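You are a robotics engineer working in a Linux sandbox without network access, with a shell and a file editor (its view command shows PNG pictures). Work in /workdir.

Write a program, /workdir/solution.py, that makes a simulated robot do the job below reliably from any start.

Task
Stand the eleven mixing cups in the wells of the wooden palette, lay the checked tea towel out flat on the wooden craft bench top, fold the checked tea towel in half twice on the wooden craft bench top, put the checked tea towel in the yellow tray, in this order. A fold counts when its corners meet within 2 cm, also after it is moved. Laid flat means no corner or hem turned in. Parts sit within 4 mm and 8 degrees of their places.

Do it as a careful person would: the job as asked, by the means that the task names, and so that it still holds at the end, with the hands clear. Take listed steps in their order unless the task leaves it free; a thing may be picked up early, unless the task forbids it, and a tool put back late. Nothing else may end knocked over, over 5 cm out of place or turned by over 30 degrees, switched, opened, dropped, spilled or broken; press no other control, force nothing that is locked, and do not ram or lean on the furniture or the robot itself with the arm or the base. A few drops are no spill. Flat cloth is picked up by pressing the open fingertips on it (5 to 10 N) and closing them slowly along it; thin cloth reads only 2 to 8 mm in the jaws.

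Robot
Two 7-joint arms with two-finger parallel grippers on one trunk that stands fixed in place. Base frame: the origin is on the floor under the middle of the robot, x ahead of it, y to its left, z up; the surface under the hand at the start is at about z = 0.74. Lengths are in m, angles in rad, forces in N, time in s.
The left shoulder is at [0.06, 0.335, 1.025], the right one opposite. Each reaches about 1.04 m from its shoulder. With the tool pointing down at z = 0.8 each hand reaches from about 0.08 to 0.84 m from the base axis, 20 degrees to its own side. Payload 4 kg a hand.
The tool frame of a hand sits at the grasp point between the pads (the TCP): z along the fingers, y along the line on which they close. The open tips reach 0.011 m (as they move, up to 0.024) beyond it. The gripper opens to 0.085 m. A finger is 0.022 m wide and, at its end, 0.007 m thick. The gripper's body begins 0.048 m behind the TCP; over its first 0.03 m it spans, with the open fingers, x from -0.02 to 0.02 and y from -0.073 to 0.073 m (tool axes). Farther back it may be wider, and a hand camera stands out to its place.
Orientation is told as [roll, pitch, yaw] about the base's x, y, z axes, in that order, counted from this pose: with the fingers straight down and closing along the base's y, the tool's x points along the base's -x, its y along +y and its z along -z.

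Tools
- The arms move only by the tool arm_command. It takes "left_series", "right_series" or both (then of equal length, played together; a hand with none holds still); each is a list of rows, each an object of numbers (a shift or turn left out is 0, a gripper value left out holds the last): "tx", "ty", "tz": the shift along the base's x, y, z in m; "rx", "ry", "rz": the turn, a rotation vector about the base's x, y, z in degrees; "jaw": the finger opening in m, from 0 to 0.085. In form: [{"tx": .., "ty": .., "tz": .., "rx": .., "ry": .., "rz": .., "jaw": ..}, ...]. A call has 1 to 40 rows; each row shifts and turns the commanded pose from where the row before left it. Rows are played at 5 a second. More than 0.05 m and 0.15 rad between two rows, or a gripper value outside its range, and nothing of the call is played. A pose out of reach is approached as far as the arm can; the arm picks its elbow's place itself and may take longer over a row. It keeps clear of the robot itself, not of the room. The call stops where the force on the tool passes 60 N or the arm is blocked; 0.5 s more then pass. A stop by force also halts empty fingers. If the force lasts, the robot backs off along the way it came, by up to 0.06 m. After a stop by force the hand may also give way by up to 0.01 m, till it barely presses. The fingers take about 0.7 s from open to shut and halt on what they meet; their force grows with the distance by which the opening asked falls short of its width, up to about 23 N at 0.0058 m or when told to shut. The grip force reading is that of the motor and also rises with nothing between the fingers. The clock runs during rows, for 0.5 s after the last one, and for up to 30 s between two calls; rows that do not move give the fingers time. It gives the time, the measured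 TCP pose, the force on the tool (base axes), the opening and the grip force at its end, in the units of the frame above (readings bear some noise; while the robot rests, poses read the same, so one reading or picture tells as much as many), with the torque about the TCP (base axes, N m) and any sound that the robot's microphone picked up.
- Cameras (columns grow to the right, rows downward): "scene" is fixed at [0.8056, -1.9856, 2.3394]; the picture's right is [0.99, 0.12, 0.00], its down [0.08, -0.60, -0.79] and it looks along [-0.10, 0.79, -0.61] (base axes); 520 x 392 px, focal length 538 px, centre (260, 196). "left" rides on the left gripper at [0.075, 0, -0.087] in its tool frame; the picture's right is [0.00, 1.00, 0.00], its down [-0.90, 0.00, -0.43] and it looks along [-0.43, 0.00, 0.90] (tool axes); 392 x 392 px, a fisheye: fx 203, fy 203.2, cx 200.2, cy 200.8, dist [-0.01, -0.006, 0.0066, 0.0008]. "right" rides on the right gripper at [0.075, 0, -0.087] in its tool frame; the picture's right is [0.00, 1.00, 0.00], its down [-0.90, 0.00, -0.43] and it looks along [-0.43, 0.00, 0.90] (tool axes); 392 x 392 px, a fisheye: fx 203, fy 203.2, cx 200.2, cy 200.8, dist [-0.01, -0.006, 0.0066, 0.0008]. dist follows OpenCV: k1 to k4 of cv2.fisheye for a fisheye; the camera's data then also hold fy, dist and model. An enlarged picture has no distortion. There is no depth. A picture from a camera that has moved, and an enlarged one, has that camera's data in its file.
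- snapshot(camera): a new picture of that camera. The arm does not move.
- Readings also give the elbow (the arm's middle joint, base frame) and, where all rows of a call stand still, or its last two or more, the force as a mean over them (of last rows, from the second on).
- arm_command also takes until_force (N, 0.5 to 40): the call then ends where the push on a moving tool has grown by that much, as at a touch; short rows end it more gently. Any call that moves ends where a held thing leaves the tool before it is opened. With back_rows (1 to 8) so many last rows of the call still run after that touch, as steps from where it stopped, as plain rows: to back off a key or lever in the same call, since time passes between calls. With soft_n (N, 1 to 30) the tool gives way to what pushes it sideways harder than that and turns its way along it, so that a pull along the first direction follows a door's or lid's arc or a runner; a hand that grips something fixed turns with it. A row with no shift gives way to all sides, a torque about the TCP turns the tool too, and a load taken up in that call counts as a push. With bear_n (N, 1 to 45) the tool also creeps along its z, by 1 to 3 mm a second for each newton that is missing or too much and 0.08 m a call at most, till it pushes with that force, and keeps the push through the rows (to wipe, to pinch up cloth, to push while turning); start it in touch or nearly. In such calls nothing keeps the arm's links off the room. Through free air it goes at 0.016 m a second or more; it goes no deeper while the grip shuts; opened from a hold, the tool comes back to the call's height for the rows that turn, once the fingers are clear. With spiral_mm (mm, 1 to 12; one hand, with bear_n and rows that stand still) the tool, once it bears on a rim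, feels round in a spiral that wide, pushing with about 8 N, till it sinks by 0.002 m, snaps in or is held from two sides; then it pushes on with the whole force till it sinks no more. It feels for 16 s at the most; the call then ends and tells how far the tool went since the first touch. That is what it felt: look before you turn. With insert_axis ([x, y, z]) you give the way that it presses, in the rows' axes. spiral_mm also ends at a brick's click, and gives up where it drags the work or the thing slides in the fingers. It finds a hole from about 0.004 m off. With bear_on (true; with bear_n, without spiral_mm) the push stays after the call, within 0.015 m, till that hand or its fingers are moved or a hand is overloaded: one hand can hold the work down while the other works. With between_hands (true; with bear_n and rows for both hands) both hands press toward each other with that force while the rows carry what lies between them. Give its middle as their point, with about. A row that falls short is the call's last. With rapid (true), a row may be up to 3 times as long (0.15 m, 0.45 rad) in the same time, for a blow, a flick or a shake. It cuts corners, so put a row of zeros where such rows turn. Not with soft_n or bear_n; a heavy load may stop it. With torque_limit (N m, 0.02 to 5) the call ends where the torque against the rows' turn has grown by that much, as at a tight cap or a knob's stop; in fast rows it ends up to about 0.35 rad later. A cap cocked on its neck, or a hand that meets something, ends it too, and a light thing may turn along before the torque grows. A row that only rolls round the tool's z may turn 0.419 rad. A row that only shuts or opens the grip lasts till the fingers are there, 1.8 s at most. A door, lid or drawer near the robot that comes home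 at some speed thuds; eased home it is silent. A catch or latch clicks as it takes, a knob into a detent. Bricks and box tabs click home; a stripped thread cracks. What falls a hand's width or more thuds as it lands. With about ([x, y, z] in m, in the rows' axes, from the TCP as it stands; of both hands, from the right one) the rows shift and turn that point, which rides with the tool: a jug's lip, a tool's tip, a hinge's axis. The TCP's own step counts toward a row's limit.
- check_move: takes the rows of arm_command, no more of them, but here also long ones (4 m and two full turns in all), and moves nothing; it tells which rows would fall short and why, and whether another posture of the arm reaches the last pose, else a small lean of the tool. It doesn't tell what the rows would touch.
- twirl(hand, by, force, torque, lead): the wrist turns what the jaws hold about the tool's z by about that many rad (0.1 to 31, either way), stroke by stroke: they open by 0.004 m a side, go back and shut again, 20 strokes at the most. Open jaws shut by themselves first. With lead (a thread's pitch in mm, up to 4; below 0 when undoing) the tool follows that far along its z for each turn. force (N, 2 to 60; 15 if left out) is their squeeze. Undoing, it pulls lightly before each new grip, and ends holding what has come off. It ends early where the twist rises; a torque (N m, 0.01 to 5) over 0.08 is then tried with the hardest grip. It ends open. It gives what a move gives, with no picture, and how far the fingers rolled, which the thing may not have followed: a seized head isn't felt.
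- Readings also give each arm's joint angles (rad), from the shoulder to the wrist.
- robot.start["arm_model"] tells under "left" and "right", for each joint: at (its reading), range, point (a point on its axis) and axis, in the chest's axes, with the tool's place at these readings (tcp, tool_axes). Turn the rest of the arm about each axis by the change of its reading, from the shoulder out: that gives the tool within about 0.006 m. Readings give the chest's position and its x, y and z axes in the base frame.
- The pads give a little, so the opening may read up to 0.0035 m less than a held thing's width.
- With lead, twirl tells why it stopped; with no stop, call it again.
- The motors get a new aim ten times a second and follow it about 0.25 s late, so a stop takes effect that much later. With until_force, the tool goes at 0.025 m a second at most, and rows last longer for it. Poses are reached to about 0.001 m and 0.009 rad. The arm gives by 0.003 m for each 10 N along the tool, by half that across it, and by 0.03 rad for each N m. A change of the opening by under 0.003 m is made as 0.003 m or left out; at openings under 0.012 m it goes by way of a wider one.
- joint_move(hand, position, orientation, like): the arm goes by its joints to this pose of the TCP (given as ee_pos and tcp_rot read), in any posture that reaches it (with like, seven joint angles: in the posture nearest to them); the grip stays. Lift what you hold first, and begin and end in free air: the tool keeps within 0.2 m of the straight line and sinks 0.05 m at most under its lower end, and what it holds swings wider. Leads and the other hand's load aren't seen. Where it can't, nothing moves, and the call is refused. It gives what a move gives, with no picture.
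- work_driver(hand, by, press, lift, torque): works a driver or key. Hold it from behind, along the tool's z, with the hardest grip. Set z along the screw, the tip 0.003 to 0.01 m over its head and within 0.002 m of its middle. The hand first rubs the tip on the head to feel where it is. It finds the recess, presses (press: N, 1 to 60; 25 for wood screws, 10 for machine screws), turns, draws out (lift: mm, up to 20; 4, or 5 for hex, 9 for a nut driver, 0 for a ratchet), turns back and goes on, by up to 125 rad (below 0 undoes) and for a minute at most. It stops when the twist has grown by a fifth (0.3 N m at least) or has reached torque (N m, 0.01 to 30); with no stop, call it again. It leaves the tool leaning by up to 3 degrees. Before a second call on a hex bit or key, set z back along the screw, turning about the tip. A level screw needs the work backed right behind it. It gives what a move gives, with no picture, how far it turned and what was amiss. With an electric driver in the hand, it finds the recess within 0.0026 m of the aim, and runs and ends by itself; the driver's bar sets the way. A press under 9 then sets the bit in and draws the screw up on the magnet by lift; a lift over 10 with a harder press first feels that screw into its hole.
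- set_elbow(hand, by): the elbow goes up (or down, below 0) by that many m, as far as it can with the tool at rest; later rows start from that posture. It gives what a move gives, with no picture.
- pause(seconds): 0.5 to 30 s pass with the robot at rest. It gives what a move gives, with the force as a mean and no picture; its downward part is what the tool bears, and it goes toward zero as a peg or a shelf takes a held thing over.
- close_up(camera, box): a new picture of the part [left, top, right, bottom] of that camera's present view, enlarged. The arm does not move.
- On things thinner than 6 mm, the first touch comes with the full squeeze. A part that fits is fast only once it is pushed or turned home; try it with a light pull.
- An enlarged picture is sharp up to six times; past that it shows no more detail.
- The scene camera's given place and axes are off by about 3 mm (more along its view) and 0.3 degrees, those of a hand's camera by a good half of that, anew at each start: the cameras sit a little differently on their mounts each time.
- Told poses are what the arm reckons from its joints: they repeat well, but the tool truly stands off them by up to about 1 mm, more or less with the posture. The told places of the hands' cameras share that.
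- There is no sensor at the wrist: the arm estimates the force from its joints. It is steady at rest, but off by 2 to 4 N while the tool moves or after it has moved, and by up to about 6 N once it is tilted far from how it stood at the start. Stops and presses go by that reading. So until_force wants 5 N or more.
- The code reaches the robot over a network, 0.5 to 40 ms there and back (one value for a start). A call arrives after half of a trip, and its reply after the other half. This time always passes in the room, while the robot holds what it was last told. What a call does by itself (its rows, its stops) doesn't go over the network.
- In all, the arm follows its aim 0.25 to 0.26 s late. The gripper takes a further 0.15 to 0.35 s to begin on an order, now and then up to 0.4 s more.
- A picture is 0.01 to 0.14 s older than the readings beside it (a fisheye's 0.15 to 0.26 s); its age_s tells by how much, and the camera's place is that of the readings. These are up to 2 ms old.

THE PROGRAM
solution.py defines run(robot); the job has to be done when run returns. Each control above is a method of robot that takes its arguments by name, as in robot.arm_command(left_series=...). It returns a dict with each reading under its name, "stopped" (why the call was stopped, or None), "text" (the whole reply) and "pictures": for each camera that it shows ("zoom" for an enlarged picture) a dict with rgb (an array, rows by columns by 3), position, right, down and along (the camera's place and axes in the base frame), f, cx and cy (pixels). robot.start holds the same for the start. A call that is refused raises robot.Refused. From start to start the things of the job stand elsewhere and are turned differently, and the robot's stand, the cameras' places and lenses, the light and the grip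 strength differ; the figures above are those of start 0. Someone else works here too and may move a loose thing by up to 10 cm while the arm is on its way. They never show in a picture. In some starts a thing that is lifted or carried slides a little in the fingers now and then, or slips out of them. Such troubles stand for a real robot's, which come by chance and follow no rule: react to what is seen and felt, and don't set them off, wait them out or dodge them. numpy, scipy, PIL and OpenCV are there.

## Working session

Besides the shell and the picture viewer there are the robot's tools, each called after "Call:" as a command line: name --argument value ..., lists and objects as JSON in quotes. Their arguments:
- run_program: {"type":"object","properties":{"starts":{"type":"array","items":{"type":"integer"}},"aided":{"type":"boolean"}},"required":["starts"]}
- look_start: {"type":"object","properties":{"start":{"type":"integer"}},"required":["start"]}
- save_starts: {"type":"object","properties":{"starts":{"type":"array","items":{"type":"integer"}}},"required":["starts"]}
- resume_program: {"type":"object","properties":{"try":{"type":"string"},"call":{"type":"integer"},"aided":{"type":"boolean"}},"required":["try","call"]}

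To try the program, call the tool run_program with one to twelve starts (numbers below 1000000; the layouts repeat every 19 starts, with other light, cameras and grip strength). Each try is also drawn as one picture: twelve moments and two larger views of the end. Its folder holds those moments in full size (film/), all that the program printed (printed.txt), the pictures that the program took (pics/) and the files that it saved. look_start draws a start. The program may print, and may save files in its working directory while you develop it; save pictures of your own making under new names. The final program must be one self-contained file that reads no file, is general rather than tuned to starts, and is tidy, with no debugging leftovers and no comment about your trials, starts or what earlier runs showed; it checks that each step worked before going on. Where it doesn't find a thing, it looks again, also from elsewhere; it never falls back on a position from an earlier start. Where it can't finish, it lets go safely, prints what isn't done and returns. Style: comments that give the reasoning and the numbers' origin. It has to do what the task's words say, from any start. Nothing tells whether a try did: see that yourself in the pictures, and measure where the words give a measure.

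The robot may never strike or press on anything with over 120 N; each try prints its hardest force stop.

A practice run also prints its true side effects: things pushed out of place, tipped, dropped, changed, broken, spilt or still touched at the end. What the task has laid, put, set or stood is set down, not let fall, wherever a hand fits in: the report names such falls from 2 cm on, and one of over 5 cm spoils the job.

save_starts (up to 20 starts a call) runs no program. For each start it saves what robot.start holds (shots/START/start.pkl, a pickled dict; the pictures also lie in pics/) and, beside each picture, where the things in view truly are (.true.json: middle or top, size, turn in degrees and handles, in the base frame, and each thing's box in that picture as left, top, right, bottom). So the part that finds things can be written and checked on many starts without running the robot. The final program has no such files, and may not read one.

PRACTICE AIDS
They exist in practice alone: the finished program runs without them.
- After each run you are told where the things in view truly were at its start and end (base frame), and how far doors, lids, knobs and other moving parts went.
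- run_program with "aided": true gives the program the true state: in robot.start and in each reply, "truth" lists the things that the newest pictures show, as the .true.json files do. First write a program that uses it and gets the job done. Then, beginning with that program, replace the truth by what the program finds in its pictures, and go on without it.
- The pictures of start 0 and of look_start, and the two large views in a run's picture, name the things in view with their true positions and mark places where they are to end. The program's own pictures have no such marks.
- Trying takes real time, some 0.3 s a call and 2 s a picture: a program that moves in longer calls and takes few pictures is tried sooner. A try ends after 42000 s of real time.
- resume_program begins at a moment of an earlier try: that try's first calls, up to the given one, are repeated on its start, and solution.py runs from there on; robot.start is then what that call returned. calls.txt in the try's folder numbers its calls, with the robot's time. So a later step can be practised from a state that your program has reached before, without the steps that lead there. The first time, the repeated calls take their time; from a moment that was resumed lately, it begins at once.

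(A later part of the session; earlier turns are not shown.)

```bash
cd /workdir && cat dev/hooks.py dev/build.py dev/y3.py dev/y7.py dev/y11.py dev/l614.sh dev/m20.py
```

```text
# ---- dev hooks ----
import time as _time, pickle as _pickle
_T0=_time.time(); _LOG=open('log.txt','a',buffering=1); DEV=dict(t=0,calls=0,truth=[],n=0)
np.set_printoptions(precision=4,suppress=True,linewidth=200,legacy='1.25')
def log(*a):
    print(f"[{DEV['calls']} {DEV['t']:.0f}s {_time.time()-_T0:.0f}r]",*[round(x,4) if isinstance(x,float) else x for x in a],file=_LOG)
def dev_call(c,args,r):
    DEV['calls']+=1; DEV['t']=r.get('t',DEV['t'])
    if r.get('truth'): DEV['truth']=r['truth']
    x=[f'{k}: {v}' for k,v in r.items() if 'out of reach' in k or 'fall short' in k or 'sound' in k or 'hear' in k]
    if r.get('left_elbow',[0,0])[1]>max(DEV.get('el',0)+0.02,0.40): DEV['el']=r['left_elbow'][1]; log('  ELBOW y',DEV['el'])
    if r['stopped'] or x and c!='set_elbow': log('  !!',c,(r['stopped'] or '')[:110],*[s[:200] for s in x])
def true_thing(name):
    return next((t for t in DEV['truth'] if name in t['name']),None)
def log_towel(tag=''):
    t=true_thing('tea towel')
    if t: log('  TRUE',tag,t['own_corners'],t['lies_open'],t['top_z'])
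def dump(tag,**data):
    DEV['n']+=1; _pickle.dump(dict(data,truth=DEV['truth']),open(f"d{DEV['n']:03d}_{tag}.pkl",'wb'))
def show(tag,view,lines=(),texts=()):
    DEV['n']+=1; im=view.rgb[...,::-1].copy()
    px=lambda p: np.round((np.asarray(p)[...,:2]-view.low)[...,::-1]/view.cell).astype(np.int32)
    for pts,col in lines: cv2.polylines(im,[px(pts)],False,col,1,cv2.LINE_AA)
    for p,s in texts:
        for col,th in(((0,0,0),3),((255,255,255),1)): cv2.putText(im,s,tuple(int(v) for v in np.minimum(px(p)+4,[im.shape[1]-8*len(s),im.shape[0]-3])),0,0.45,col,th)
    cv2.imwrite(f"v{DEV['n']:03d}_{tag}_{DEV['calls']}.jpg",im)
def scene_shot(arms,p,r=0.3):
    try: scene_shot_(arms,p,r)
    except Exception as e: log('no scene shot',repr(e)[:60])
def scene_shot_(arms,p,r=0.3):
    if 'sc' not in DEV: DEV['sc']=arms.robot.start['pictures'].get('scene') or arms.call('snapshot',camera='scene')['pictures']['scene']
    c=DEV['sc']; u,v=project(c,p); w=c['f']*r/camera_coordinates(c,p)[2]
    rep=arms.call('close_up',camera='scene',box=[float(x) for x in(max(0,u-w*1.3),max(0,v-w),min(520,u+w*1.3),min(392,v+w))])
    DEV['n']+=1; cv2.imwrite(f"v{DEV['n']:03d}_scene_{DEV['calls']}.jpg",rep['pictures']['zoom']['rgb'][...,::-1])
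def hand_shot(arms,h,tag,box=(110,130,290,310)):
    rep=arms.call('close_up',camera=h,box=np.clip(box,0,392).tolist())
    DEV['n']+=1; cv2.imwrite(f"v{DEV['n']:03d}_{tag}_{DEV['calls']}.jpg",rep['pictures']['zoom']['rgb'][...,::-1])
def dev_towel(view,pictures,lane,tag='towel'):
    dump(tag,pictures=pictures,low=view.low,high=view.xy[-1,-1],edge_x=lane.edge_x); DEV['n']-=1
    C=view.corners; t=true_thing('tea towel')
    L=[([k.point+0.02*k.hems[0],k.point,k.point+0.02*k.hems[1]],(0,160,0) if k.real else (0,255,255)) for k in C]
    L+=[([e.point+0.006*e.hems[1] for e in h.ends],(255,128,0)) for h in view.hems]
    if t: L+=[([np.array(q[:2])+0.004*direction(a) for a in range(0,361,45)],(255,0,0)) for q in t['own_corners']]
    show(tag,view,L,[(k.point,f'{k.stripes.count(1)}:{k.misfit:.2f}') for k in C if k.misfit<0.45])
    log('look',[(k.point.round(3).tolist(),k.stripes.count(1),round(k.misfit,2)) for k in C if k.misfit<0.45],'hems',list({(id(h.ends[0])):round(h.length/CHECK,1) for h in view.hems[::-1]}.values())); log_towel()
import os as _os
START=int(__import__('re').findall(r'start(\d+)',_os.getcwd())[0]) if 'start' in _os.getcwd() else -1
RNG=np.random.default_rng(abs(START))
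class OutOfTime(Exception): pass
def dev_budget():
    if _time.time()-_T0>DEV.get('budget',1e9): raise OutOfTime()
def true_cups(): return [t for t in DEV['truth'] if 'mixing' in t['name']]
def dev_true_cup(cup):
    T=sorted(true_cups(),key=lambda t:np.linalg.norm(t['centre']-cup.centre))
    if T: log('  ERR',((cup.centre-T[0]['centre'])*1000).round(1),round(cup.tilt),T[0]['tilt'])
def dev_gap(view,body,box):
    t=true_thing('tea towel'); g=None
    if t:
        C=np.array(t['own_corners']); D=np.linalg.norm(C[:,None]-C,axis=-1)*1000; g=np.sort(D[np.triu_indices(4,1)]).round()[[0,1] if view.share>0.4 else [0,2,5]]
    log('RESULT',g,'share',round(view.share,3),'body',(body*1000).round(),'box',(box*1000).round())
def dev_cups_result(eyes,cups):
    if not DEV['truth']: return log('CUPS done')
    eyes.snapshot('right'); tp=true_thing('palette')
    W=well_centres(Rectangle(np.array(tp['centre'][:2]),tp['yaw'],PALETTE_SIZE) if tp else cups.palette); T=true_cups()
    log('CUPS',len(T),bool(tp),max(np.linalg.norm(t['centre'][:2]-W,axis=1).min() for t in T),sorted({t['centre'][2] for t in T}),max(t['tilt'] for t in T))
def both_shots(arms,tag):
    for h in HANDS: hand_shot(arms,h,tag,(100,120,300,320))
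    log_towel(tag)
OPT=dict(over=[0.03,0.037],depth3=[0.03,0.04],tipw=[0.04,0.055])
def dev_choice(k):
    o=OPT[k]; v=o[RNG.integers(len(o))]
    if len(o)>1: log('  VARIANT',k,v)
    return v
import sys,glob
parts=[open(f).read().strip('\n') for f in sorted(glob.glob('/workdir/src/p*.py'))]
s='\n\n\n'.join(parts)+'\n'
if sys.argv[1:]==['final']:
    s=''.join(l for l in s.splitlines(True) if not l.rstrip().endswith('# DEV'))
else:
    open('/workdir/dev/sol.py','w').write(s+open('/workdir/dev/hooks.py').read().replace("open('log.txt','a',buffering=1)","__import__('sys').stdout"))
    s+=open('/workdir/dev/hooks.py').read()+''.join(open(f).read() for f in sys.argv[1:])
compile(s,'solution.py','exec')
open('/workdir/solution.py','w').write(s)

_run=run
def run(robot):
    import traceback
    DEV['budget']=BUDGET
    try:
        _run(robot); log('JOB END')
        while _time.time()-_T0<BUDGET-1800: DEV['towel'].do()
    except OutOfTime: log('END budget')
    except Exception: log('CRASH',traceback.format_exc()); raise
BUDGET=7000

# towel only on the layouts with no cup in the lane (starts >= 600), else the whole job
_run=run
def run(robot):
    import traceback
    DEV['budget']=BUDGET
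    try:
        if START>=600 and START%19 in (1,2,4,5,6,8,9,11,16,18):
            eyes=Eyes(Arms(robot))
            for h in HANDS[::-1]: eyes.arms.go_home(h); eyes.balance(h)
            eyes.arms.move({"left": resting_pose("left")}, rapid=True)
            board,view=find_board(eyes)
            DEV['towel']=TowelJob(eyes,board,near_edge(view),set()); DEV['towel'].do()
        else: _run(robot)
        log('DONE')
    except OutOfTime: log('END budget')
    except Exception: log('CRASH',traceback.format_exc()); raise
BUDGET=3200
# resume experiments on 027_start614 call 105 (flat towel)
def setup(robot):
    global _T0
    _T0=_time.time()
    eyes=Eyes(Arms(robot)); arms=eyes.arms
    eyes.cast={'right':np.array([0.0791,0.1072]),'left':np.array([0.051,0.0786])}
    for h in HANDS: arms.resync(h,-45*SIDE[h]); eyes.snapshot(h)
    job=TowelJob.__new__(TowelJob); job.eyes=eyes; job.done=set()
    job.lane=Lane(0.35,-0.1965,Rectangle(np.array([0.5495,0.4246]),0,TRAY_SIZE)); job.hands=ClothHands(eyes,job.lane)
    job.tray_home=Rectangle(np.array([0.5501,0.2801]),4.3,TRAY_SIZE); job.tray_aside=job.lane.tray
    DEV['arms']=arms
    return job
def run(robot):
    import traceback
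    try: experiment(setup(robot))
    except Exception: log('CRASH',traceback.format_exc()[-700:])
cd /workdir; d=$(ls -d runs/*_start614 | tail -1); date; grep -v "\] look\| tips " $d/log.txt | sed 's/array//g' | cut -c1-230; python3 dev/flow.py ${1:-0.6} $d/v*.jpg
# kinematic check of e17's poses, without vision
import sys; sys.argv=['x','614','none']
src=open('/workdir/dev/mock.py').read(); src=src[:src.index("    def render")]
exec(src)
r=Robot(); r.snapshot=lambda camera: dict(stopped=None,pictures={}); 
so.hand_shot=lambda *a,**k:None
arms=so.Arms(r)
for h in so.HANDS: arms.go_home(h)
class H: pass
hands=H(); hands.arms=arms; hands.rest=lambda h: arms.move({h:so.resting_pose(h,-90*so.SIDE[h])},rapid=True); hands.held={}
def look(spot,height,z): arms.move({'right':so.viewing_pose('right',spot,height,90),'left':so.resting_pose('left',-90)},rapid=True)
hands.look=look; job=H(); job.hands=hands
so.release=lambda h:None; so.box_of=lambda v:((0.39,0.585),((-0.162,0.132),(-0.162,0.132)))
def corners(arms,tag,*a): print('   ==',tag); return np.array([[.56,.135,0],[.56,.135,0],[.585,-.162,0],[.585,-.162,0]])
so.corners=corners
so.FROM_FLAT=False; so.experiment(job)

print(open('log.txt').read())
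```

```bash
cd /workdir && cat src/p2*.py src/p3*.py; ls runs | tail -20; cat dev/mock.py
```

```text
# ----------------------------------------------------------------------------------------
# Cameras and top views
# ----------------------------------------------------------------------------------------

WOOD_COLOUR = np.array([0.10, 0.18])  # the bench's redness and yellowness, if grey has none


def camera_coordinates(picture, points):
    offset = np.asarray(points, float) - picture["position"]
    return offset @ picture["right"], offset @ picture["down"], offset @ picture["along"]


def project(picture, points):
    """Pixel (column, row) of points in the base frame."""
    x, y, z = camera_coordinates(picture, points)
    if picture.get("model") == "fisheye":
        radius = np.hypot(x, y) + 1e-12
        angle = np.arctan2(radius, z)
        scale = angle * np.polyval([*picture["dist"][::-1], 1.0], angle ** 2) / radius
    else:
        scale = 1.0 / np.maximum(z, 1e-6)
    return np.stack([picture["cx"] + picture["f"] * x * scale,
                     picture["cy"] + picture.get("fy", picture["f"]) * y * scale], axis=-1)


def along_ray(eye, points, z):
    """Where the lines of sight to these points pass a height."""
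    return eye + (points - eye) * (eye[2] - z) / (eye[2] - points[..., 2:])


def colours(rgb, cast, blur=0.8):
    """Redness log(R/G), yellowness log(G/B) and log brightness. Ratios are the same in sun
    and shade, and a camera's colour cast only adds a constant to them."""
    logs = np.log(cv2.GaussianBlur(rgb.astype(np.float32), (0, 0), blur) + 4.0)
    ratios = -np.diff(logs) - np.float32(cast)
    return ratios[..., 0], ratios[..., 1], logs.max(axis=-1)


def disc(radius):
    size = 2 * max(1, round(radius)) + 1
    return cv2.getStructuringElement(cv2.MORPH_ELLIPSE, (size, size))


def opened(mask, radius):
    return cv2.morphologyEx(mask.astype(np.uint8), cv2.MORPH_OPEN, disc(radius)) > 0


def closed(mask, radius):
    return cv2.morphologyEx(mask.astype(np.uint8), cv2.MORPH_CLOSE, disc(radius)) > 0


def largest_part(mask, weight=None):
    """The connected part of a mask that is biggest, or that holds most of `weight`."""
    labels, count = ndimage.label(mask)
    sizes = ndimage.sum(mask if weight is None else weight, labels, range(1, count + 1))
    return labels == 1 + np.argmax(sizes) if count else mask


class TopView:
    """Hand camera pictures projected onto a level plane: rows run along x, columns along y.
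    Where pictures overlap, the later one wins."""

    def __init__(self, pictures, low, high, z, cell):
        self.low, self.z, self.cell = np.asarray(low, float), z, cell
        self.eye = np.asarray(pictures[-1]["position"])
        axes = [np.arange(a, b, cell) for a, b in zip(low, high)]
        self.xy = np.stack(np.meshgrid(*axes, indexing="ij"), axis=-1)
        points = at_height(self.xy, z)
        self.rgb = np.zeros(points.shape, np.uint8)
        self.seen = np.zeros(points.shape[:2], bool)
        for picture in pictures:
            pixels = project(picture, points).astype(np.float32)
            x, y, along = camera_coordinates(picture, points)
            # The hand's own fingers begin 7 degrees below the lens axis, and the fisheye's
            # image circle ends 59 degrees from it.
            good = (y < 0.12 * along) & (np.hypot(x, y) < 1.65 * along)
            good &= np.all((pixels >= 0) & (pixels <= picture["rgb"].shape[0] - 1), axis=-1)
            self.rgb[good] = cv2.remap(picture["rgb"], pixels, None, cv2.INTER_LINEAR)[good]
            self.seen |= good
        self.redness, self.yellowness, self.brightness = colours(self.rgb, pictures[-1]["cast"])

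    def sample(self, layer, xy):
        """A layer's values at points of the plane."""
        index = np.moveaxis((np.asarray(xy) - self.low) / self.cell, -1, 0)
        return ndimage.map_coordinates(layer, index, output=float, order=1, mode="nearest")

    def outline(self, mask):
        """The longest outline in a mask, counter-clockwise, a point for each cell."""
        contours, _ = cv2.findContours(mask.astype(np.uint8), cv2.RETR_EXTERNAL,
                                       cv2.CHAIN_APPROX_NONE)
        return self.low + self.cell * max(contours, key=len)[:, 0, ::-1]

    def area(self, mask):
        return np.count_nonzero(mask) * self.cell ** 2

    def at_level(self, xy, z):
        """Where something that shows at a point of this plane is, if its height is z."""
        return along_ray(self.eye, at_height(xy, self.z), z)[..., :2]


class Eyes:
    """The hand cameras."""

    def __init__(self, arms):
        self.arms = arms
        self.mount_error = {hand: np.zeros(3) for hand in HANDS}  # in the tool frame
        self.cast = {hand: np.zeros(2) for hand in HANDS}
        self.last = {}  # each camera's last snapshot, and the pose that it was taken at

    def balance(self, hand):
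        """Find the colour cast, of up to 0.1, while the hand looks down on the bench: most of
        what is a little red and yellow there is the bench itself."""
        x, y = self.arms.pose(hand)[:2]
        view = TopView([self.snapshot(hand)], (x - 0.05, y - 0.4), (x + 0.4, y + 0.4), BENCH_Z, 0.004)
        warm = view.seen & (view.redness > 0) & (view.yellowness > 0.1) & (view.yellowness < 0.45)
        self.cast[hand] += np.median([view.redness[warm], view.yellowness[warm]], axis=1) - WOOD_COLOUR
        log('cast', hand, self.cast[hand])  # DEV

    def corrected(self, hand, picture):
        error = tool_axes(self.arms.pose(hand)) @ self.mount_error[hand]
        return dict(picture, position=np.asarray(picture["position"]) - error, cast=self.cast[hand])

    def snapshot(self, hand):
        self.arms.settle()
        picture = self.corrected(hand, self.arms.call("snapshot", camera=hand)["pictures"][hand])
        self.last[hand] = picture, self.arms.pose(hand)
        return picture

    def close_up(self, hand, low, high, z):
        """An enlarged picture of a level rectangle. The camera rides on the tool, so any
        earlier snapshot tells where in the present view that lies."""
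        self.arms.settle()
        (picture, then), now = self.last[hand], self.arms.pose(hand)
        corners = at_height(list(itertools.product(*zip(low, high))), z)
        in_tool = (corners - now[:3]) @ tool_axes(now)
        pixels = project(picture, then[:3] + in_tool @ tool_axes(then).T)
        size = picture["rgb"].shape[0]
        first = np.clip(pixels.min(axis=0), 0, size - 20)
        last = np.clip(pixels.max(axis=0), first + 20, size)
        reply = self.arms.call("close_up", camera=hand, box=[*first.tolist(), *last.tolist()])
        return self.corrected(hand, reply["pictures"]["zoom"])

    def tiles(self, hand, low, high, z, count=2):
        """Close-ups that cover a level rectangle in count x count parts."""
        size = np.subtract(high, low) / count
        return [self.close_up(hand, low + size * tile, low + size * tile + size, z)
                for tile in itertools.product(range(count), repeat=2)]


def viewing_pose(hand, xy, height, heading=0.0):
    """The pose with the camera this high above a point of the bench. With the fingers down
    it sees 31 degrees to either side along the heading, and far more across it."""
    return reaching_pose(hand, at_height(xy, BENCH_Z + height), heading, CAMERA_IN_TOOL)


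def resting_pose(hand, heading=0.0):
    """Out of the other hand's way and sight."""
    return tool_pose([0.42, 0.34 if hand == "left" else -0.42, 1.03], heading)
# ----------------------------------------------------------------------------------------
# The bench, the green board and the tray. Their sizes are measured, their places are not
# known beforehand.
# ----------------------------------------------------------------------------------------

BOARD_SIZE, BOARD_Z = (0.35, 0.27), BENCH_Z + 0.011
TRAY_SIZE, TRAY_FLOOR_Z, TRAY_RIM_Z = (0.27, 0.22), BENCH_Z + 0.004, BENCH_Z + 0.024
TRAY_YELLOWNESS = 0.55  # the tray's is above 0.65, the woods' below 0.45 even in the shade


@dataclass
class Rectangle:
    centre: np.ndarray
    angle: float  # of the long side
    size: tuple

    @classmethod
    def around(cls, points):
        centre, size, angle = cv2.minAreaRect(np.asarray(points, np.float32) * 1000)
        if size[0] < size[1]:
            size, angle = size[::-1], angle + 90
        return cls(np.array(centre) / 1000, wrap(angle, period=180), tuple(np.array(size) / 1000))

    @property
    def axes(self):
        return np.array([direction(self.angle), direction(self.angle + 90)])

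    @property
    def corners(self):
        signs = np.array([[-1, -1], [1, -1], [1, 1], [-1, 1]])
        return self.centre + (signs * self.size / 2) @ self.axes

    @property
    def leftward(self):
        """Its axis that is nearest to the base's y, and its length along that."""
        side = np.argmax(np.abs(self.axes[:, 1]))
        return self.axes[side] * np.sign(self.axes[side, 1]), self.size[side]

    def outside(self, xy):
        """How far points lie beyond the sides; negative inside."""
        local = (np.asarray(xy)[..., :2] - self.centre) @ self.axes.T
        return np.max(np.abs(local) - np.array(self.size) / 2, axis=-1)


def board_mask(view):
    """The board has a redness of -0.23, and everything else on the bench none or more."""
    green = opened(view.seen & (view.redness < -0.12) & (view.yellowness > 0.0), 1)
    return largest_part(closed(green, 0.02 / view.cell))


def tray_mask(view):
    yellow = view.seen & (view.yellowness > TRAY_YELLOWNESS) & (view.redness < 0.4)
    return ndimage.binary_fill_holes(largest_part(opened(yellow, 2)))


def find_rectangle(eyes, hand, name, mask_of, size, z, near=None):
    """Find a coloured rectangle of known size: look, move over what shows of it and look
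    again until it shows whole. Where nothing shows, the hand searches its side of the bench."""
    side = SIDE[hand]
    search = [(0.48, 0.33 * side), (0.48, 0.05 * side), (0.62, 0.33 * side), (0.40, 0.45 * side)]
    spot = search.pop(0) if near is None else near
    for _ in range(8):
        eyes.arms.move({hand: viewing_pose(hand, spot, 0.43)}, jaw=JAW_MAX, rapid=True)
        view = TopView([eyes.snapshot(hand)], np.subtract(spot, (0.3, 0.45)),
                       np.add(spot, (0.3, 0.45)), z, 0.0015)
        mask = mask_of(view)
        if view.area(mask) > 0.1 * size[0] * size[1]:
            found = Rectangle.around(view.outline(mask))
            log(name, found)  # DEV
            whole = np.abs(np.subtract(found.size, size)).max() < 0.02
            if whole and np.linalg.norm(found.centre - spot) < 0.06:
                return Rectangle(found.centre, found.angle, size), view
            if np.linalg.norm(found.centre - spot) > 0.01:
                spot = found.centre
                continue
        if not search:
            break
        spot = search.pop(0)
    raise Trouble(f"the {name} was not found")


def find_board(eyes, near=None):
    return find_rectangle(eyes, "right", "green board", board_mask, BOARD_SIZE, BOARD_Z, near)


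def find_tray(eyes, near=None):
    return find_rectangle(eyes, "left", "yellow tray", tray_mask, TRAY_SIZE, TRAY_RIM_Z, near)


def near_edge(view):
    """The least x of the bench top in a view; the floor before it is grey."""
    wood = view.seen & (view.yellowness > WOOD_COLOUR[1] / 2) & (view.redness > 0.03)
    xy = view.at_level(view.xy[opened(wood, 0.006 / view.cell)], BENCH_Z)
    return np.percentile(xy[:, 0], 0.5)


def follow_tray(eyes, tray):
    """Where the tray is now, from as much of it as the left hand sees from where it stands:
    somebody may have moved it while the arm was on its way."""
    view = TopView([eyes.snapshot("left")], tray.centre - 0.3, tray.centre + 0.3, TRAY_RIM_Z, 0.003)
    uncovered = view.seen & (view.yellowness > WOOD_COLOUR[1] - 0.05)
    xy, yellow = view.xy[uncovered], view.yellowness[uncovered] > TRAY_YELLOWNESS
    before = np.array([*tray.centre, tray.angle])

    def agreement(fit):
        inside = np.clip(0.5 - Rectangle(fit[:2], fit[2], TRAY_SIZE).outside(xy) / 0.01, 0, 1)
        # What the picture does not decide stays as it was.
        return -np.abs(inside - yellow).sum() - np.abs(fit - before) @ [1000, 1000, 2]

    fit = climb(agreement, before, [0.03, 0.03, 5])
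    log('follow tray', fit - before)  # DEV
    return Rectangle(fit[:2], fit[2], TRAY_SIZE) if np.linalg.norm(fit[:2] - tray.centre) > 0.012 else tray


def wall_grip(tray):
    """The pose that holds the tray by the middle of its right-hand wall, which is 3 mm thick."""
    leftward, breadth = tray.leftward
    wall = tray.centre - (breadth / 2 - 0.002) * leftward
    return tool_pose(at_height(wall, TRAY_FLOOR_Z + 0.009), bearing(leftward) - 90, offset=SHUT_TIP)


def slide_tray(eyes, tray, goal):
    """Slide the tray on to the rectangle `goal`, and return where it is then seen."""
    arms = eyes.arms
    for _ in range(5):
        grip = wall_grip(tray)
        if np.linalg.norm(tray.centre - goal.centre) < 0.012 and abs(grip - wall_grip(goal))[3] < 4:
            return tray
        arms.move({"left": shifted(grip, z=0.07)}, jaw=0.024, rapid=True)
        if follow_tray(eyes, tray) is tray:
            arms.move({"left": shifted(grip, z=0.02)})
            if arms.move({"left": grip}, until_force=10):
                arms.set_jaws(["left"], 0, 0, 0)
                if 0.001 < arms.opening("left") < 0.006:
                    arms.move({"left": wall_grip(goal)}, step=0.02)
                arms.set_jaws(["left"], 0.02)
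        arms.shift(["left"], z=0.07)
        tray, _ = find_tray(eyes, goal.centre)
    raise Trouble("the tray did not slide to where it should")
061_start667
061_start669
061_start670
061_start671
061_start673
061_start674
061_start676
061_start681
061_start683
062_start614
063_start614
064_start614
065_start614
066_start614
067_start614
068_start614
069_start614
070_start614
071_start614
072_start614
# smoke test: python3 dev/mock.py START [flat|heap]  (runs /workdir/solution.py on a crude kinematic mock)
import sys,os,pickle,numpy as np,cv2,shutil
from scipy.spatial.transform import Rotation as Rot
sys.path[:0]=['/workdir','/workdir/dev']; import kin,json
S=int(sys.argv[1]); MODE=sys.argv[2] if len(sys.argv)>2 else 'heap'
d=f'/tmp/mock_start{S}'; shutil.rmtree(d,ignore_errors=True); os.makedirs(d); os.chdir(d)
import solution as so
T=kin.layout(S%19); B=np.array(T['cup board']['centre'][:2]); R0=np.diag([-1.,1,-1])
class Robot:
    class Refused(Exception): pass
    def __init__(s):
        s.start=pickle.load(open(f'/workdir/shots/{S%19}/start.pkl','rb')); s.t=0; s.lays=0
        s.p={h:np.array(s.start[h+'_ee_pos']) for h in so.HANDS}; s.R={h:R0.copy() for h in so.HANDS}; s.w={h:0.085 for h in so.HANDS}; s.held={h:None for h in so.HANDS}
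        s.tray=so.Rectangle(np.array(T['towel tray']['top'][:2]),T['towel tray']['yaw']+90,(0.27,0.22))
        s.cups=[dict(t,centre=np.array(t['centre'])) for t in json.load(open(f'/workdir/shots/{S%19}/pics/000_scene.true.json'))['things'] if 'mixing' in t['name']]
        s.stage=0
    def towel(s):
        m=np.array([max(B[0]-0.16,0.38)+0.1434,B[1]+0.39]); L,W=0.3904,0.2928; q=np.array([0.385+L/4,max(B[1]+0.135+0.323,0.115)+0.03-W/2])
        return [so.Rectangle(m-[0,0.15],40,(0.16,0.13)),so.Rectangle(m,40,(0.25,0.2)),so.Rectangle(m,0,(L,W)),so.Rectangle(m,92,(L,W)),so.Rectangle(np.array([0.565,min(m[1],q[1]-0.048)]),2,(L,W)),so.Rectangle(q,92,(W,L/2)),so.Rectangle(q-[0,0.073],2,(L/2,W/2)),so.Rectangle(s.tray.centre,s.tray.angle,(L/2,W/2))][min(s.stage,7)]
    def truth(s): return [dict(c,centre=c['centre'].tolist()) for c in s.cups]+[dict(name='wooden palette',centre=[B[0]+0.09,B[1],0.758],yaw=-90),dict(name='tea towel',own_corners=so.at_height(s.towel().corners,0.741).round(3).tolist(),lies_open=1,top_z=0.74)]
    def read(s):
        r=dict(t=s.t,stopped=None,text='',pictures={})
        for h in so.HANDS: r.update({h+'_ee_pos':s.p[h].tolist(),h+'_tcp_rot':Rot.from_matrix(s.R[h]@R0.T).as_euler('xyz').tolist(),h+'_gripper_width':s.w[h],h+'_wrist_force':[0,0,0],h+'_joint angles':[0]*7,h+'_elbow':(so.SHOULDER[h]+so.elbow_offset(s.p[h]-0.31*s.R[h][:,2]-so.SHOULDER[h])).tolist()})
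        return r
    def pause(s,seconds): assert 0.5<=seconds<=30; s.t+=seconds; return s.read()
    def track(s,k):
        from t_elbow import chain
        if not hasattr(s,'q'): s.q={h:np.array([0,0.2,0,1.6,0,1.3,0.]) for h in so.HANDS}
        p={h:s.p[h].copy() for h in so.HANDS}; R=dict(s.R); cl=9; m={h:[0,0,9,0,0,-9] for h in so.HANDS}
        for i in range(max(len(v) for q,v in k.items() if 'series' in q)):
            balls=[]
            for h in so.HANDS:
                r=k.get(h+'_series',[{}]*40)[i]; p[h]=p[h]+[r.get(q,0) for q in('tx','ty','tz')]; R[h]=Rot.from_rotvec(np.radians([r.get(q,0) for q in('rx','ry','rz')])).as_matrix()@R[h]
                for _ in range(5):
                    a,b,P,A=chain(h,s.q[h]); s.q[h]=s.q[h]+np.linalg.pinv(np.vstack([np.cross(A,a-P).T,A.T]))@np.r_[p[h]-a,Rot.from_matrix(R[h]@b.T).as_rotvec()]
                w=p[h]-0.31*R[h][:,2]; q=s.q[h]; J=[p[h]-0.05*R[h][:,2],w,P[3],so.SHOULDER[h]]; balls.append(np.vstack([p[h]+R[h]@[0.05,0,-0.1],*(np.linspace(a,b,12) for a,b in zip(J,J[1:]))]))
                o=m[h]; m[h]=[max(o[0],np.linalg.norm(w-so.SHOULDER[h])),max(o[1],abs(q[4])),min(o[2],q[5]),max(o[3],q[5]),max(o[4],abs(q[6])),max(o[5],P[3][1])]
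            cl=min(cl,np.linalg.norm(balls[0][:,None]-balls[1],axis=-1).min()-0.09)
        print(so.DEV['calls']+1,'clear %.3f'%cl,*[f"| {h[0]} {(p[h]+0.024*R[h][:,2]).round(3)} span,q5,q6,q6,q7,ely {np.round(m[h],2)}" for h in so.HANDS if h+'_series' in k])
    def set_elbow(s,hand,by): print('SET_ELBOW',hand); return s.read()
    def check_move(s,**k): json.dumps(k); return dict(stopped=None)
    def joint_move(s,hand,position,orientation,like=None): s.p[hand]=np.array(position); s.R[hand]=Rot.from_euler('xyz',orientation).as_matrix()@R0; s.t+=7; return s.read()
    def arm_command(s,**k):
        if os.environ.get('KIN'): s.track(k)
        json.dumps(k); m=3 if k.get('rapid') else 1; n={len(v) for q,v in k.items() if 'series' in q}; assert len(n)==1 and 1<=max(n)<=40; s.t+=0.5+0.2*max(n); rel=False
        for h in so.HANDS:
            for r in k.get(h+'_series',[]):
                dp=np.array([r.get(q,0) for q in('tx','ty','tz')]); dr=np.radians([r.get(q,0) for q in('rx','ry','rz')])
                assert np.linalg.norm(dp)<=0.05*m and np.linalg.norm(dr)<=0.15*m,r
                s.p[h]=s.p[h]+dp; s.R[h]=Rot.from_rotvec(dr).as_matrix()@s.R[h]; g=s.p[h]+s.R[h][:,2]*0.016
                if s.held[h]=='tray': s.tray.angle+=np.degrees(dr[2]); s.tray.centre=g[:2]+0.108*s.tray.leftward[0]
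                elif isinstance(s.held[h],dict): s.held[h]['centre']=g-[0,0,0.005]
                if 'jaw' in r:
                    assert 0<=r['jaw']<=0.085
                    c=min(s.cups,key=lambda c:np.linalg.norm(c['centre']-g))
                    if s.held[h] is None:
                        s.w[h]=r['jaw']
                        if r['jaw']<0.033 and np.linalg.norm(c['centre']-g)<0.012: s.held[h]=c; s.w[h]=0.033
                        elif r["jaw"]<0.002 and g[2]<0.79: s.held[h]='tray' if abs(s.tray.outside(g))<0.01 and g[2]<0.766 else 'cloth'; s.w[h]=0.003
                    elif r['jaw']>s.w[h]:
                        if isinstance(s.held[h],dict): s.held[h]['tilt']=0
                        s.stage=max(s.stage,3*(MODE=='flat' and s.held[h]=='tray')); rel|=s.held[h]=='cloth'; s.held[h]=None; s.w[h]=r['jaw']
        s.stage+=rel or (s.stage==3 and 'bear_n' in k and abs(sum(r.get('rz',0) for r in k.get('left_series',[])))>45)
        return s.read()
    def render(s,h,xy,**cam):
        A=s.R[h]@np.array([[0,1,0],[-0.903,0,-0.43],[-0.43,0,0.903]]).T; e=s.p[h]+s.R[h]@[0.075,0,-0.087]; D=xy@A.T
        at=lambda z: e[:2]+D[...,:2]*((z-e[2])/np.minimum(D[...,2],-1e-6))[...,None]
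        im=np.zeros(D.shape)+[60,58,62]; P=at(0.74); im[(P[...,0]>B[0]-0.21)&(P[...,1]<B[1]+1.02)]=[190,170,140]
        im[so.Rectangle(B,0,(0.35,0.27)).outside(at(0.751))<0]=[70,92,84]; im[s.tray.outside(at(0.764))<0]=[200,160,30]
        tw=s.towel(); P=at(0.742); U=(P-tw.corners[0])@tw.axes.T; m=tw.outside(P)<0; im[m]=np.array([[185,180,170],[175,144,136],[140,60,57]])[((U%0.0488)<0.0145).sum(-1)][m]
        pal=so.Rectangle(B+[0.09,0],90,(0.21,0.148)); P=at(0.765); im[pal.outside(P)<0]=[205,170,130]
        for w in so.well_centres(pal): im[np.linalg.norm(P-w,axis=-1)<0.017]=[150,120,88]
        for c in s.cups:
            for hh in np.linspace(0,0.026,9): im[np.linalg.norm(at(c['centre'][2]-0.013+hh)-c['centre'][:2],axis=-1)<0.015+hh/13]=[120,125,118]
            if c['centre'][2]+0.03<e[2]: r=np.linalg.norm(at(c['centre'][2]+0.013)-c['centre'][:2],axis=-1); im[r<0.017]=[205,200,192]; im[r<0.0147]=[140,136,130]
        im=cv2.GaussianBlur(im,(0,0),0.7)+np.random.normal(0,1,im.shape)
        return dict(cam,rgb=np.uint8(im),position=e,right=A[:,0],down=A[:,1],along=A[:,2])
    def snapshot(s,camera):
        u,v=np.meshgrid((np.arange(392)-200)/203,(np.arange(392)-200)/203); r=np.hypot(u,v)+1e-9
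        return dict(stopped=None,truth=s.truth(),pictures={camera:s.render(camera,np.dstack([u/r*np.sin(r),v/r*np.sin(r),np.cos(r)]),f=203,fy=203,cx=200,cy=200,dist=[0,0,0,0],model='fisheye')})
    def close_up(s,camera,box):
        camera=camera.replace('scene','left'); json.dumps(box); assert 0<=min(box) and max(box)<=392; q=(np.array([[box[i],box[j]] for i in(0,2) for j in(1,3)])-200)/203; r=np.linalg.norm(q,axis=1)[:,None]; q=q/r*np.tan(np.minimum(r,1.2))
        f=392/np.ptp(q,axis=0).max(); cx,cy=196-f*(q.max(0)+q.min(0))/2; u,v=np.meshgrid((np.arange(392)-cx)/f,(np.arange(392)-cy)/f)
        return dict(stopped=None,truth=s.truth(),pictures={'zoom':s.render(camera,np.dstack([u,v,u*0+1]),f=f,cx=cx,cy=cy)})
r=Robot()
if MODE=='exp':
    r.stage=3
    for h in so.HANDS: r.joint_move(h,[0.42,0.335*so.SIDE[h],1.08],[0,0,np.pi])
    r.start=r.read()
so.run(r); print('mock time',r.t); os.system(f'cut -c1-170 log.txt | tail -n {os.environ.get("N",25)}')
```

```bash
cd /workdir && d=$(ls -d runs/072*); grep -v "\] look\| tips " $d/log.txt | sed 's/array//g' | cut -c1-260; python3 dev/flow.py 0.8 $d/v*.jpg
```

```text
[9 181s 7r]   TRUE  [[0.569, 0.139, 0.741], [0.579, 0.13, 0.741], [0.582, -0.163, 0.748], [0.574, -0.157, 0.744]] 0.51 0.758
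[10 181s 7r] box [0.385 0.584] [([-0.166,  0.13 ]), ([-0.164,  0.135])]
[11 181s 7r] can True
[12 186s 11r]   ELBOW y 0.4229
[15 190s 16r] in GAP 302 [[569, 139, 741], [579, 130, 741], [582, -163, 748], [574, -157, 744]] [0.0605, 0.0299] [-0.2 -1.   1.1]
[20 195s 37r] shut GAP 299 [[574, 136, 741], [584, 127, 741], [582, -163, 747], [574, -157, 744]] [0.0605, 0.0024] [ 0.3 -1.1  1.5]
[23 198s 50r] lift GAP 300 [[571, 139, 741], [580, 131, 741], [581, -161, 748], [573, -155, 744]] [0.0605, 0.002] [ 0.3 -1.   1.4]
[24 198s 50r] entry True -0.0114
[27 201s 66r] half GAP 300 [[571, 139, 741], [580, 131, 741], [581, -161, 748], [573, -155, 744]] [0.0605, 0.002] [-0.3 -0.7  1.2]
[31 204s 82r] in GAP 300 [[570, 139, 741], [580, 131, 741], [581, -161, 748], [573, -155, 744]] [0.0607, 0.002] [0.3 2.5 0.1]
[34 207s 100r] mid GAP 302 [[567, 141, 741], [577, 132, 741], [581, -161, 748], [573, -155, 744]] [0.0449, 0.002] [-0.5 -1.1  1.5]
[37 211s 120r] run GAP 295 [[574, 134, 753], [581, 127, 749], [581, -161, 747], [573, -155, 743]] [0.0299, 0.002] [-1.1 -0.6  0.5]
[41 213s 136r] end GAP 287 [[576, 125, 768], [582, 119, 767], [581, -161, 747], [573, -155, 743]] [0.0299, 0.002] [-1.4  0.   1. ]
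[45 217s 160r] shut GAP 287 [[575, 125, 768], [581, 121, 767], [581, -161, 747], [573, -155, 743]] [0.0024, 0.002] [-0.3 -2.   1.3]
[45 217s 160r] far [0.5555 0.1005] [0.5775 0.1305]
[47 217s 162r] can [(-5, 5, -90, 0.022), (0, 5, -90, 0.023)] {'left': ([ 0.549, -0.132]), 'right': ([ 0.409, -0.142])}
[51 223s 203r] top GAP 207 [[573, -4, 892], [578, -7, 887], [581, -152, 748], [573, -148, 744]] [0.0024, 0.002] [-0.3 -0.2  1. ]
[55 228s 243r] over GAP 44 [[571, -134, 783], [576, -134, 777], [578, -157, 746], [571, -151, 743]] [0.0029, 0.002] [ 1.2 -0.1  6.6]
[66 245s 283r]   TRUE  [[0.575, -0.162, 0.747], [0.577, -0.164, 0.745], [0.581, -0.156, 0.743], [0.573, -0.151, 0.741]] 0.26 0.767
[67 245s 284r] END GAP 14 [[575, -162, 747], [577, -164, 745], [581, -156, 743], [573, -151, 741]] [0.0851, 0.0851] [ 1.5 -0.4  2.2]
(948, 1896, 3)
```

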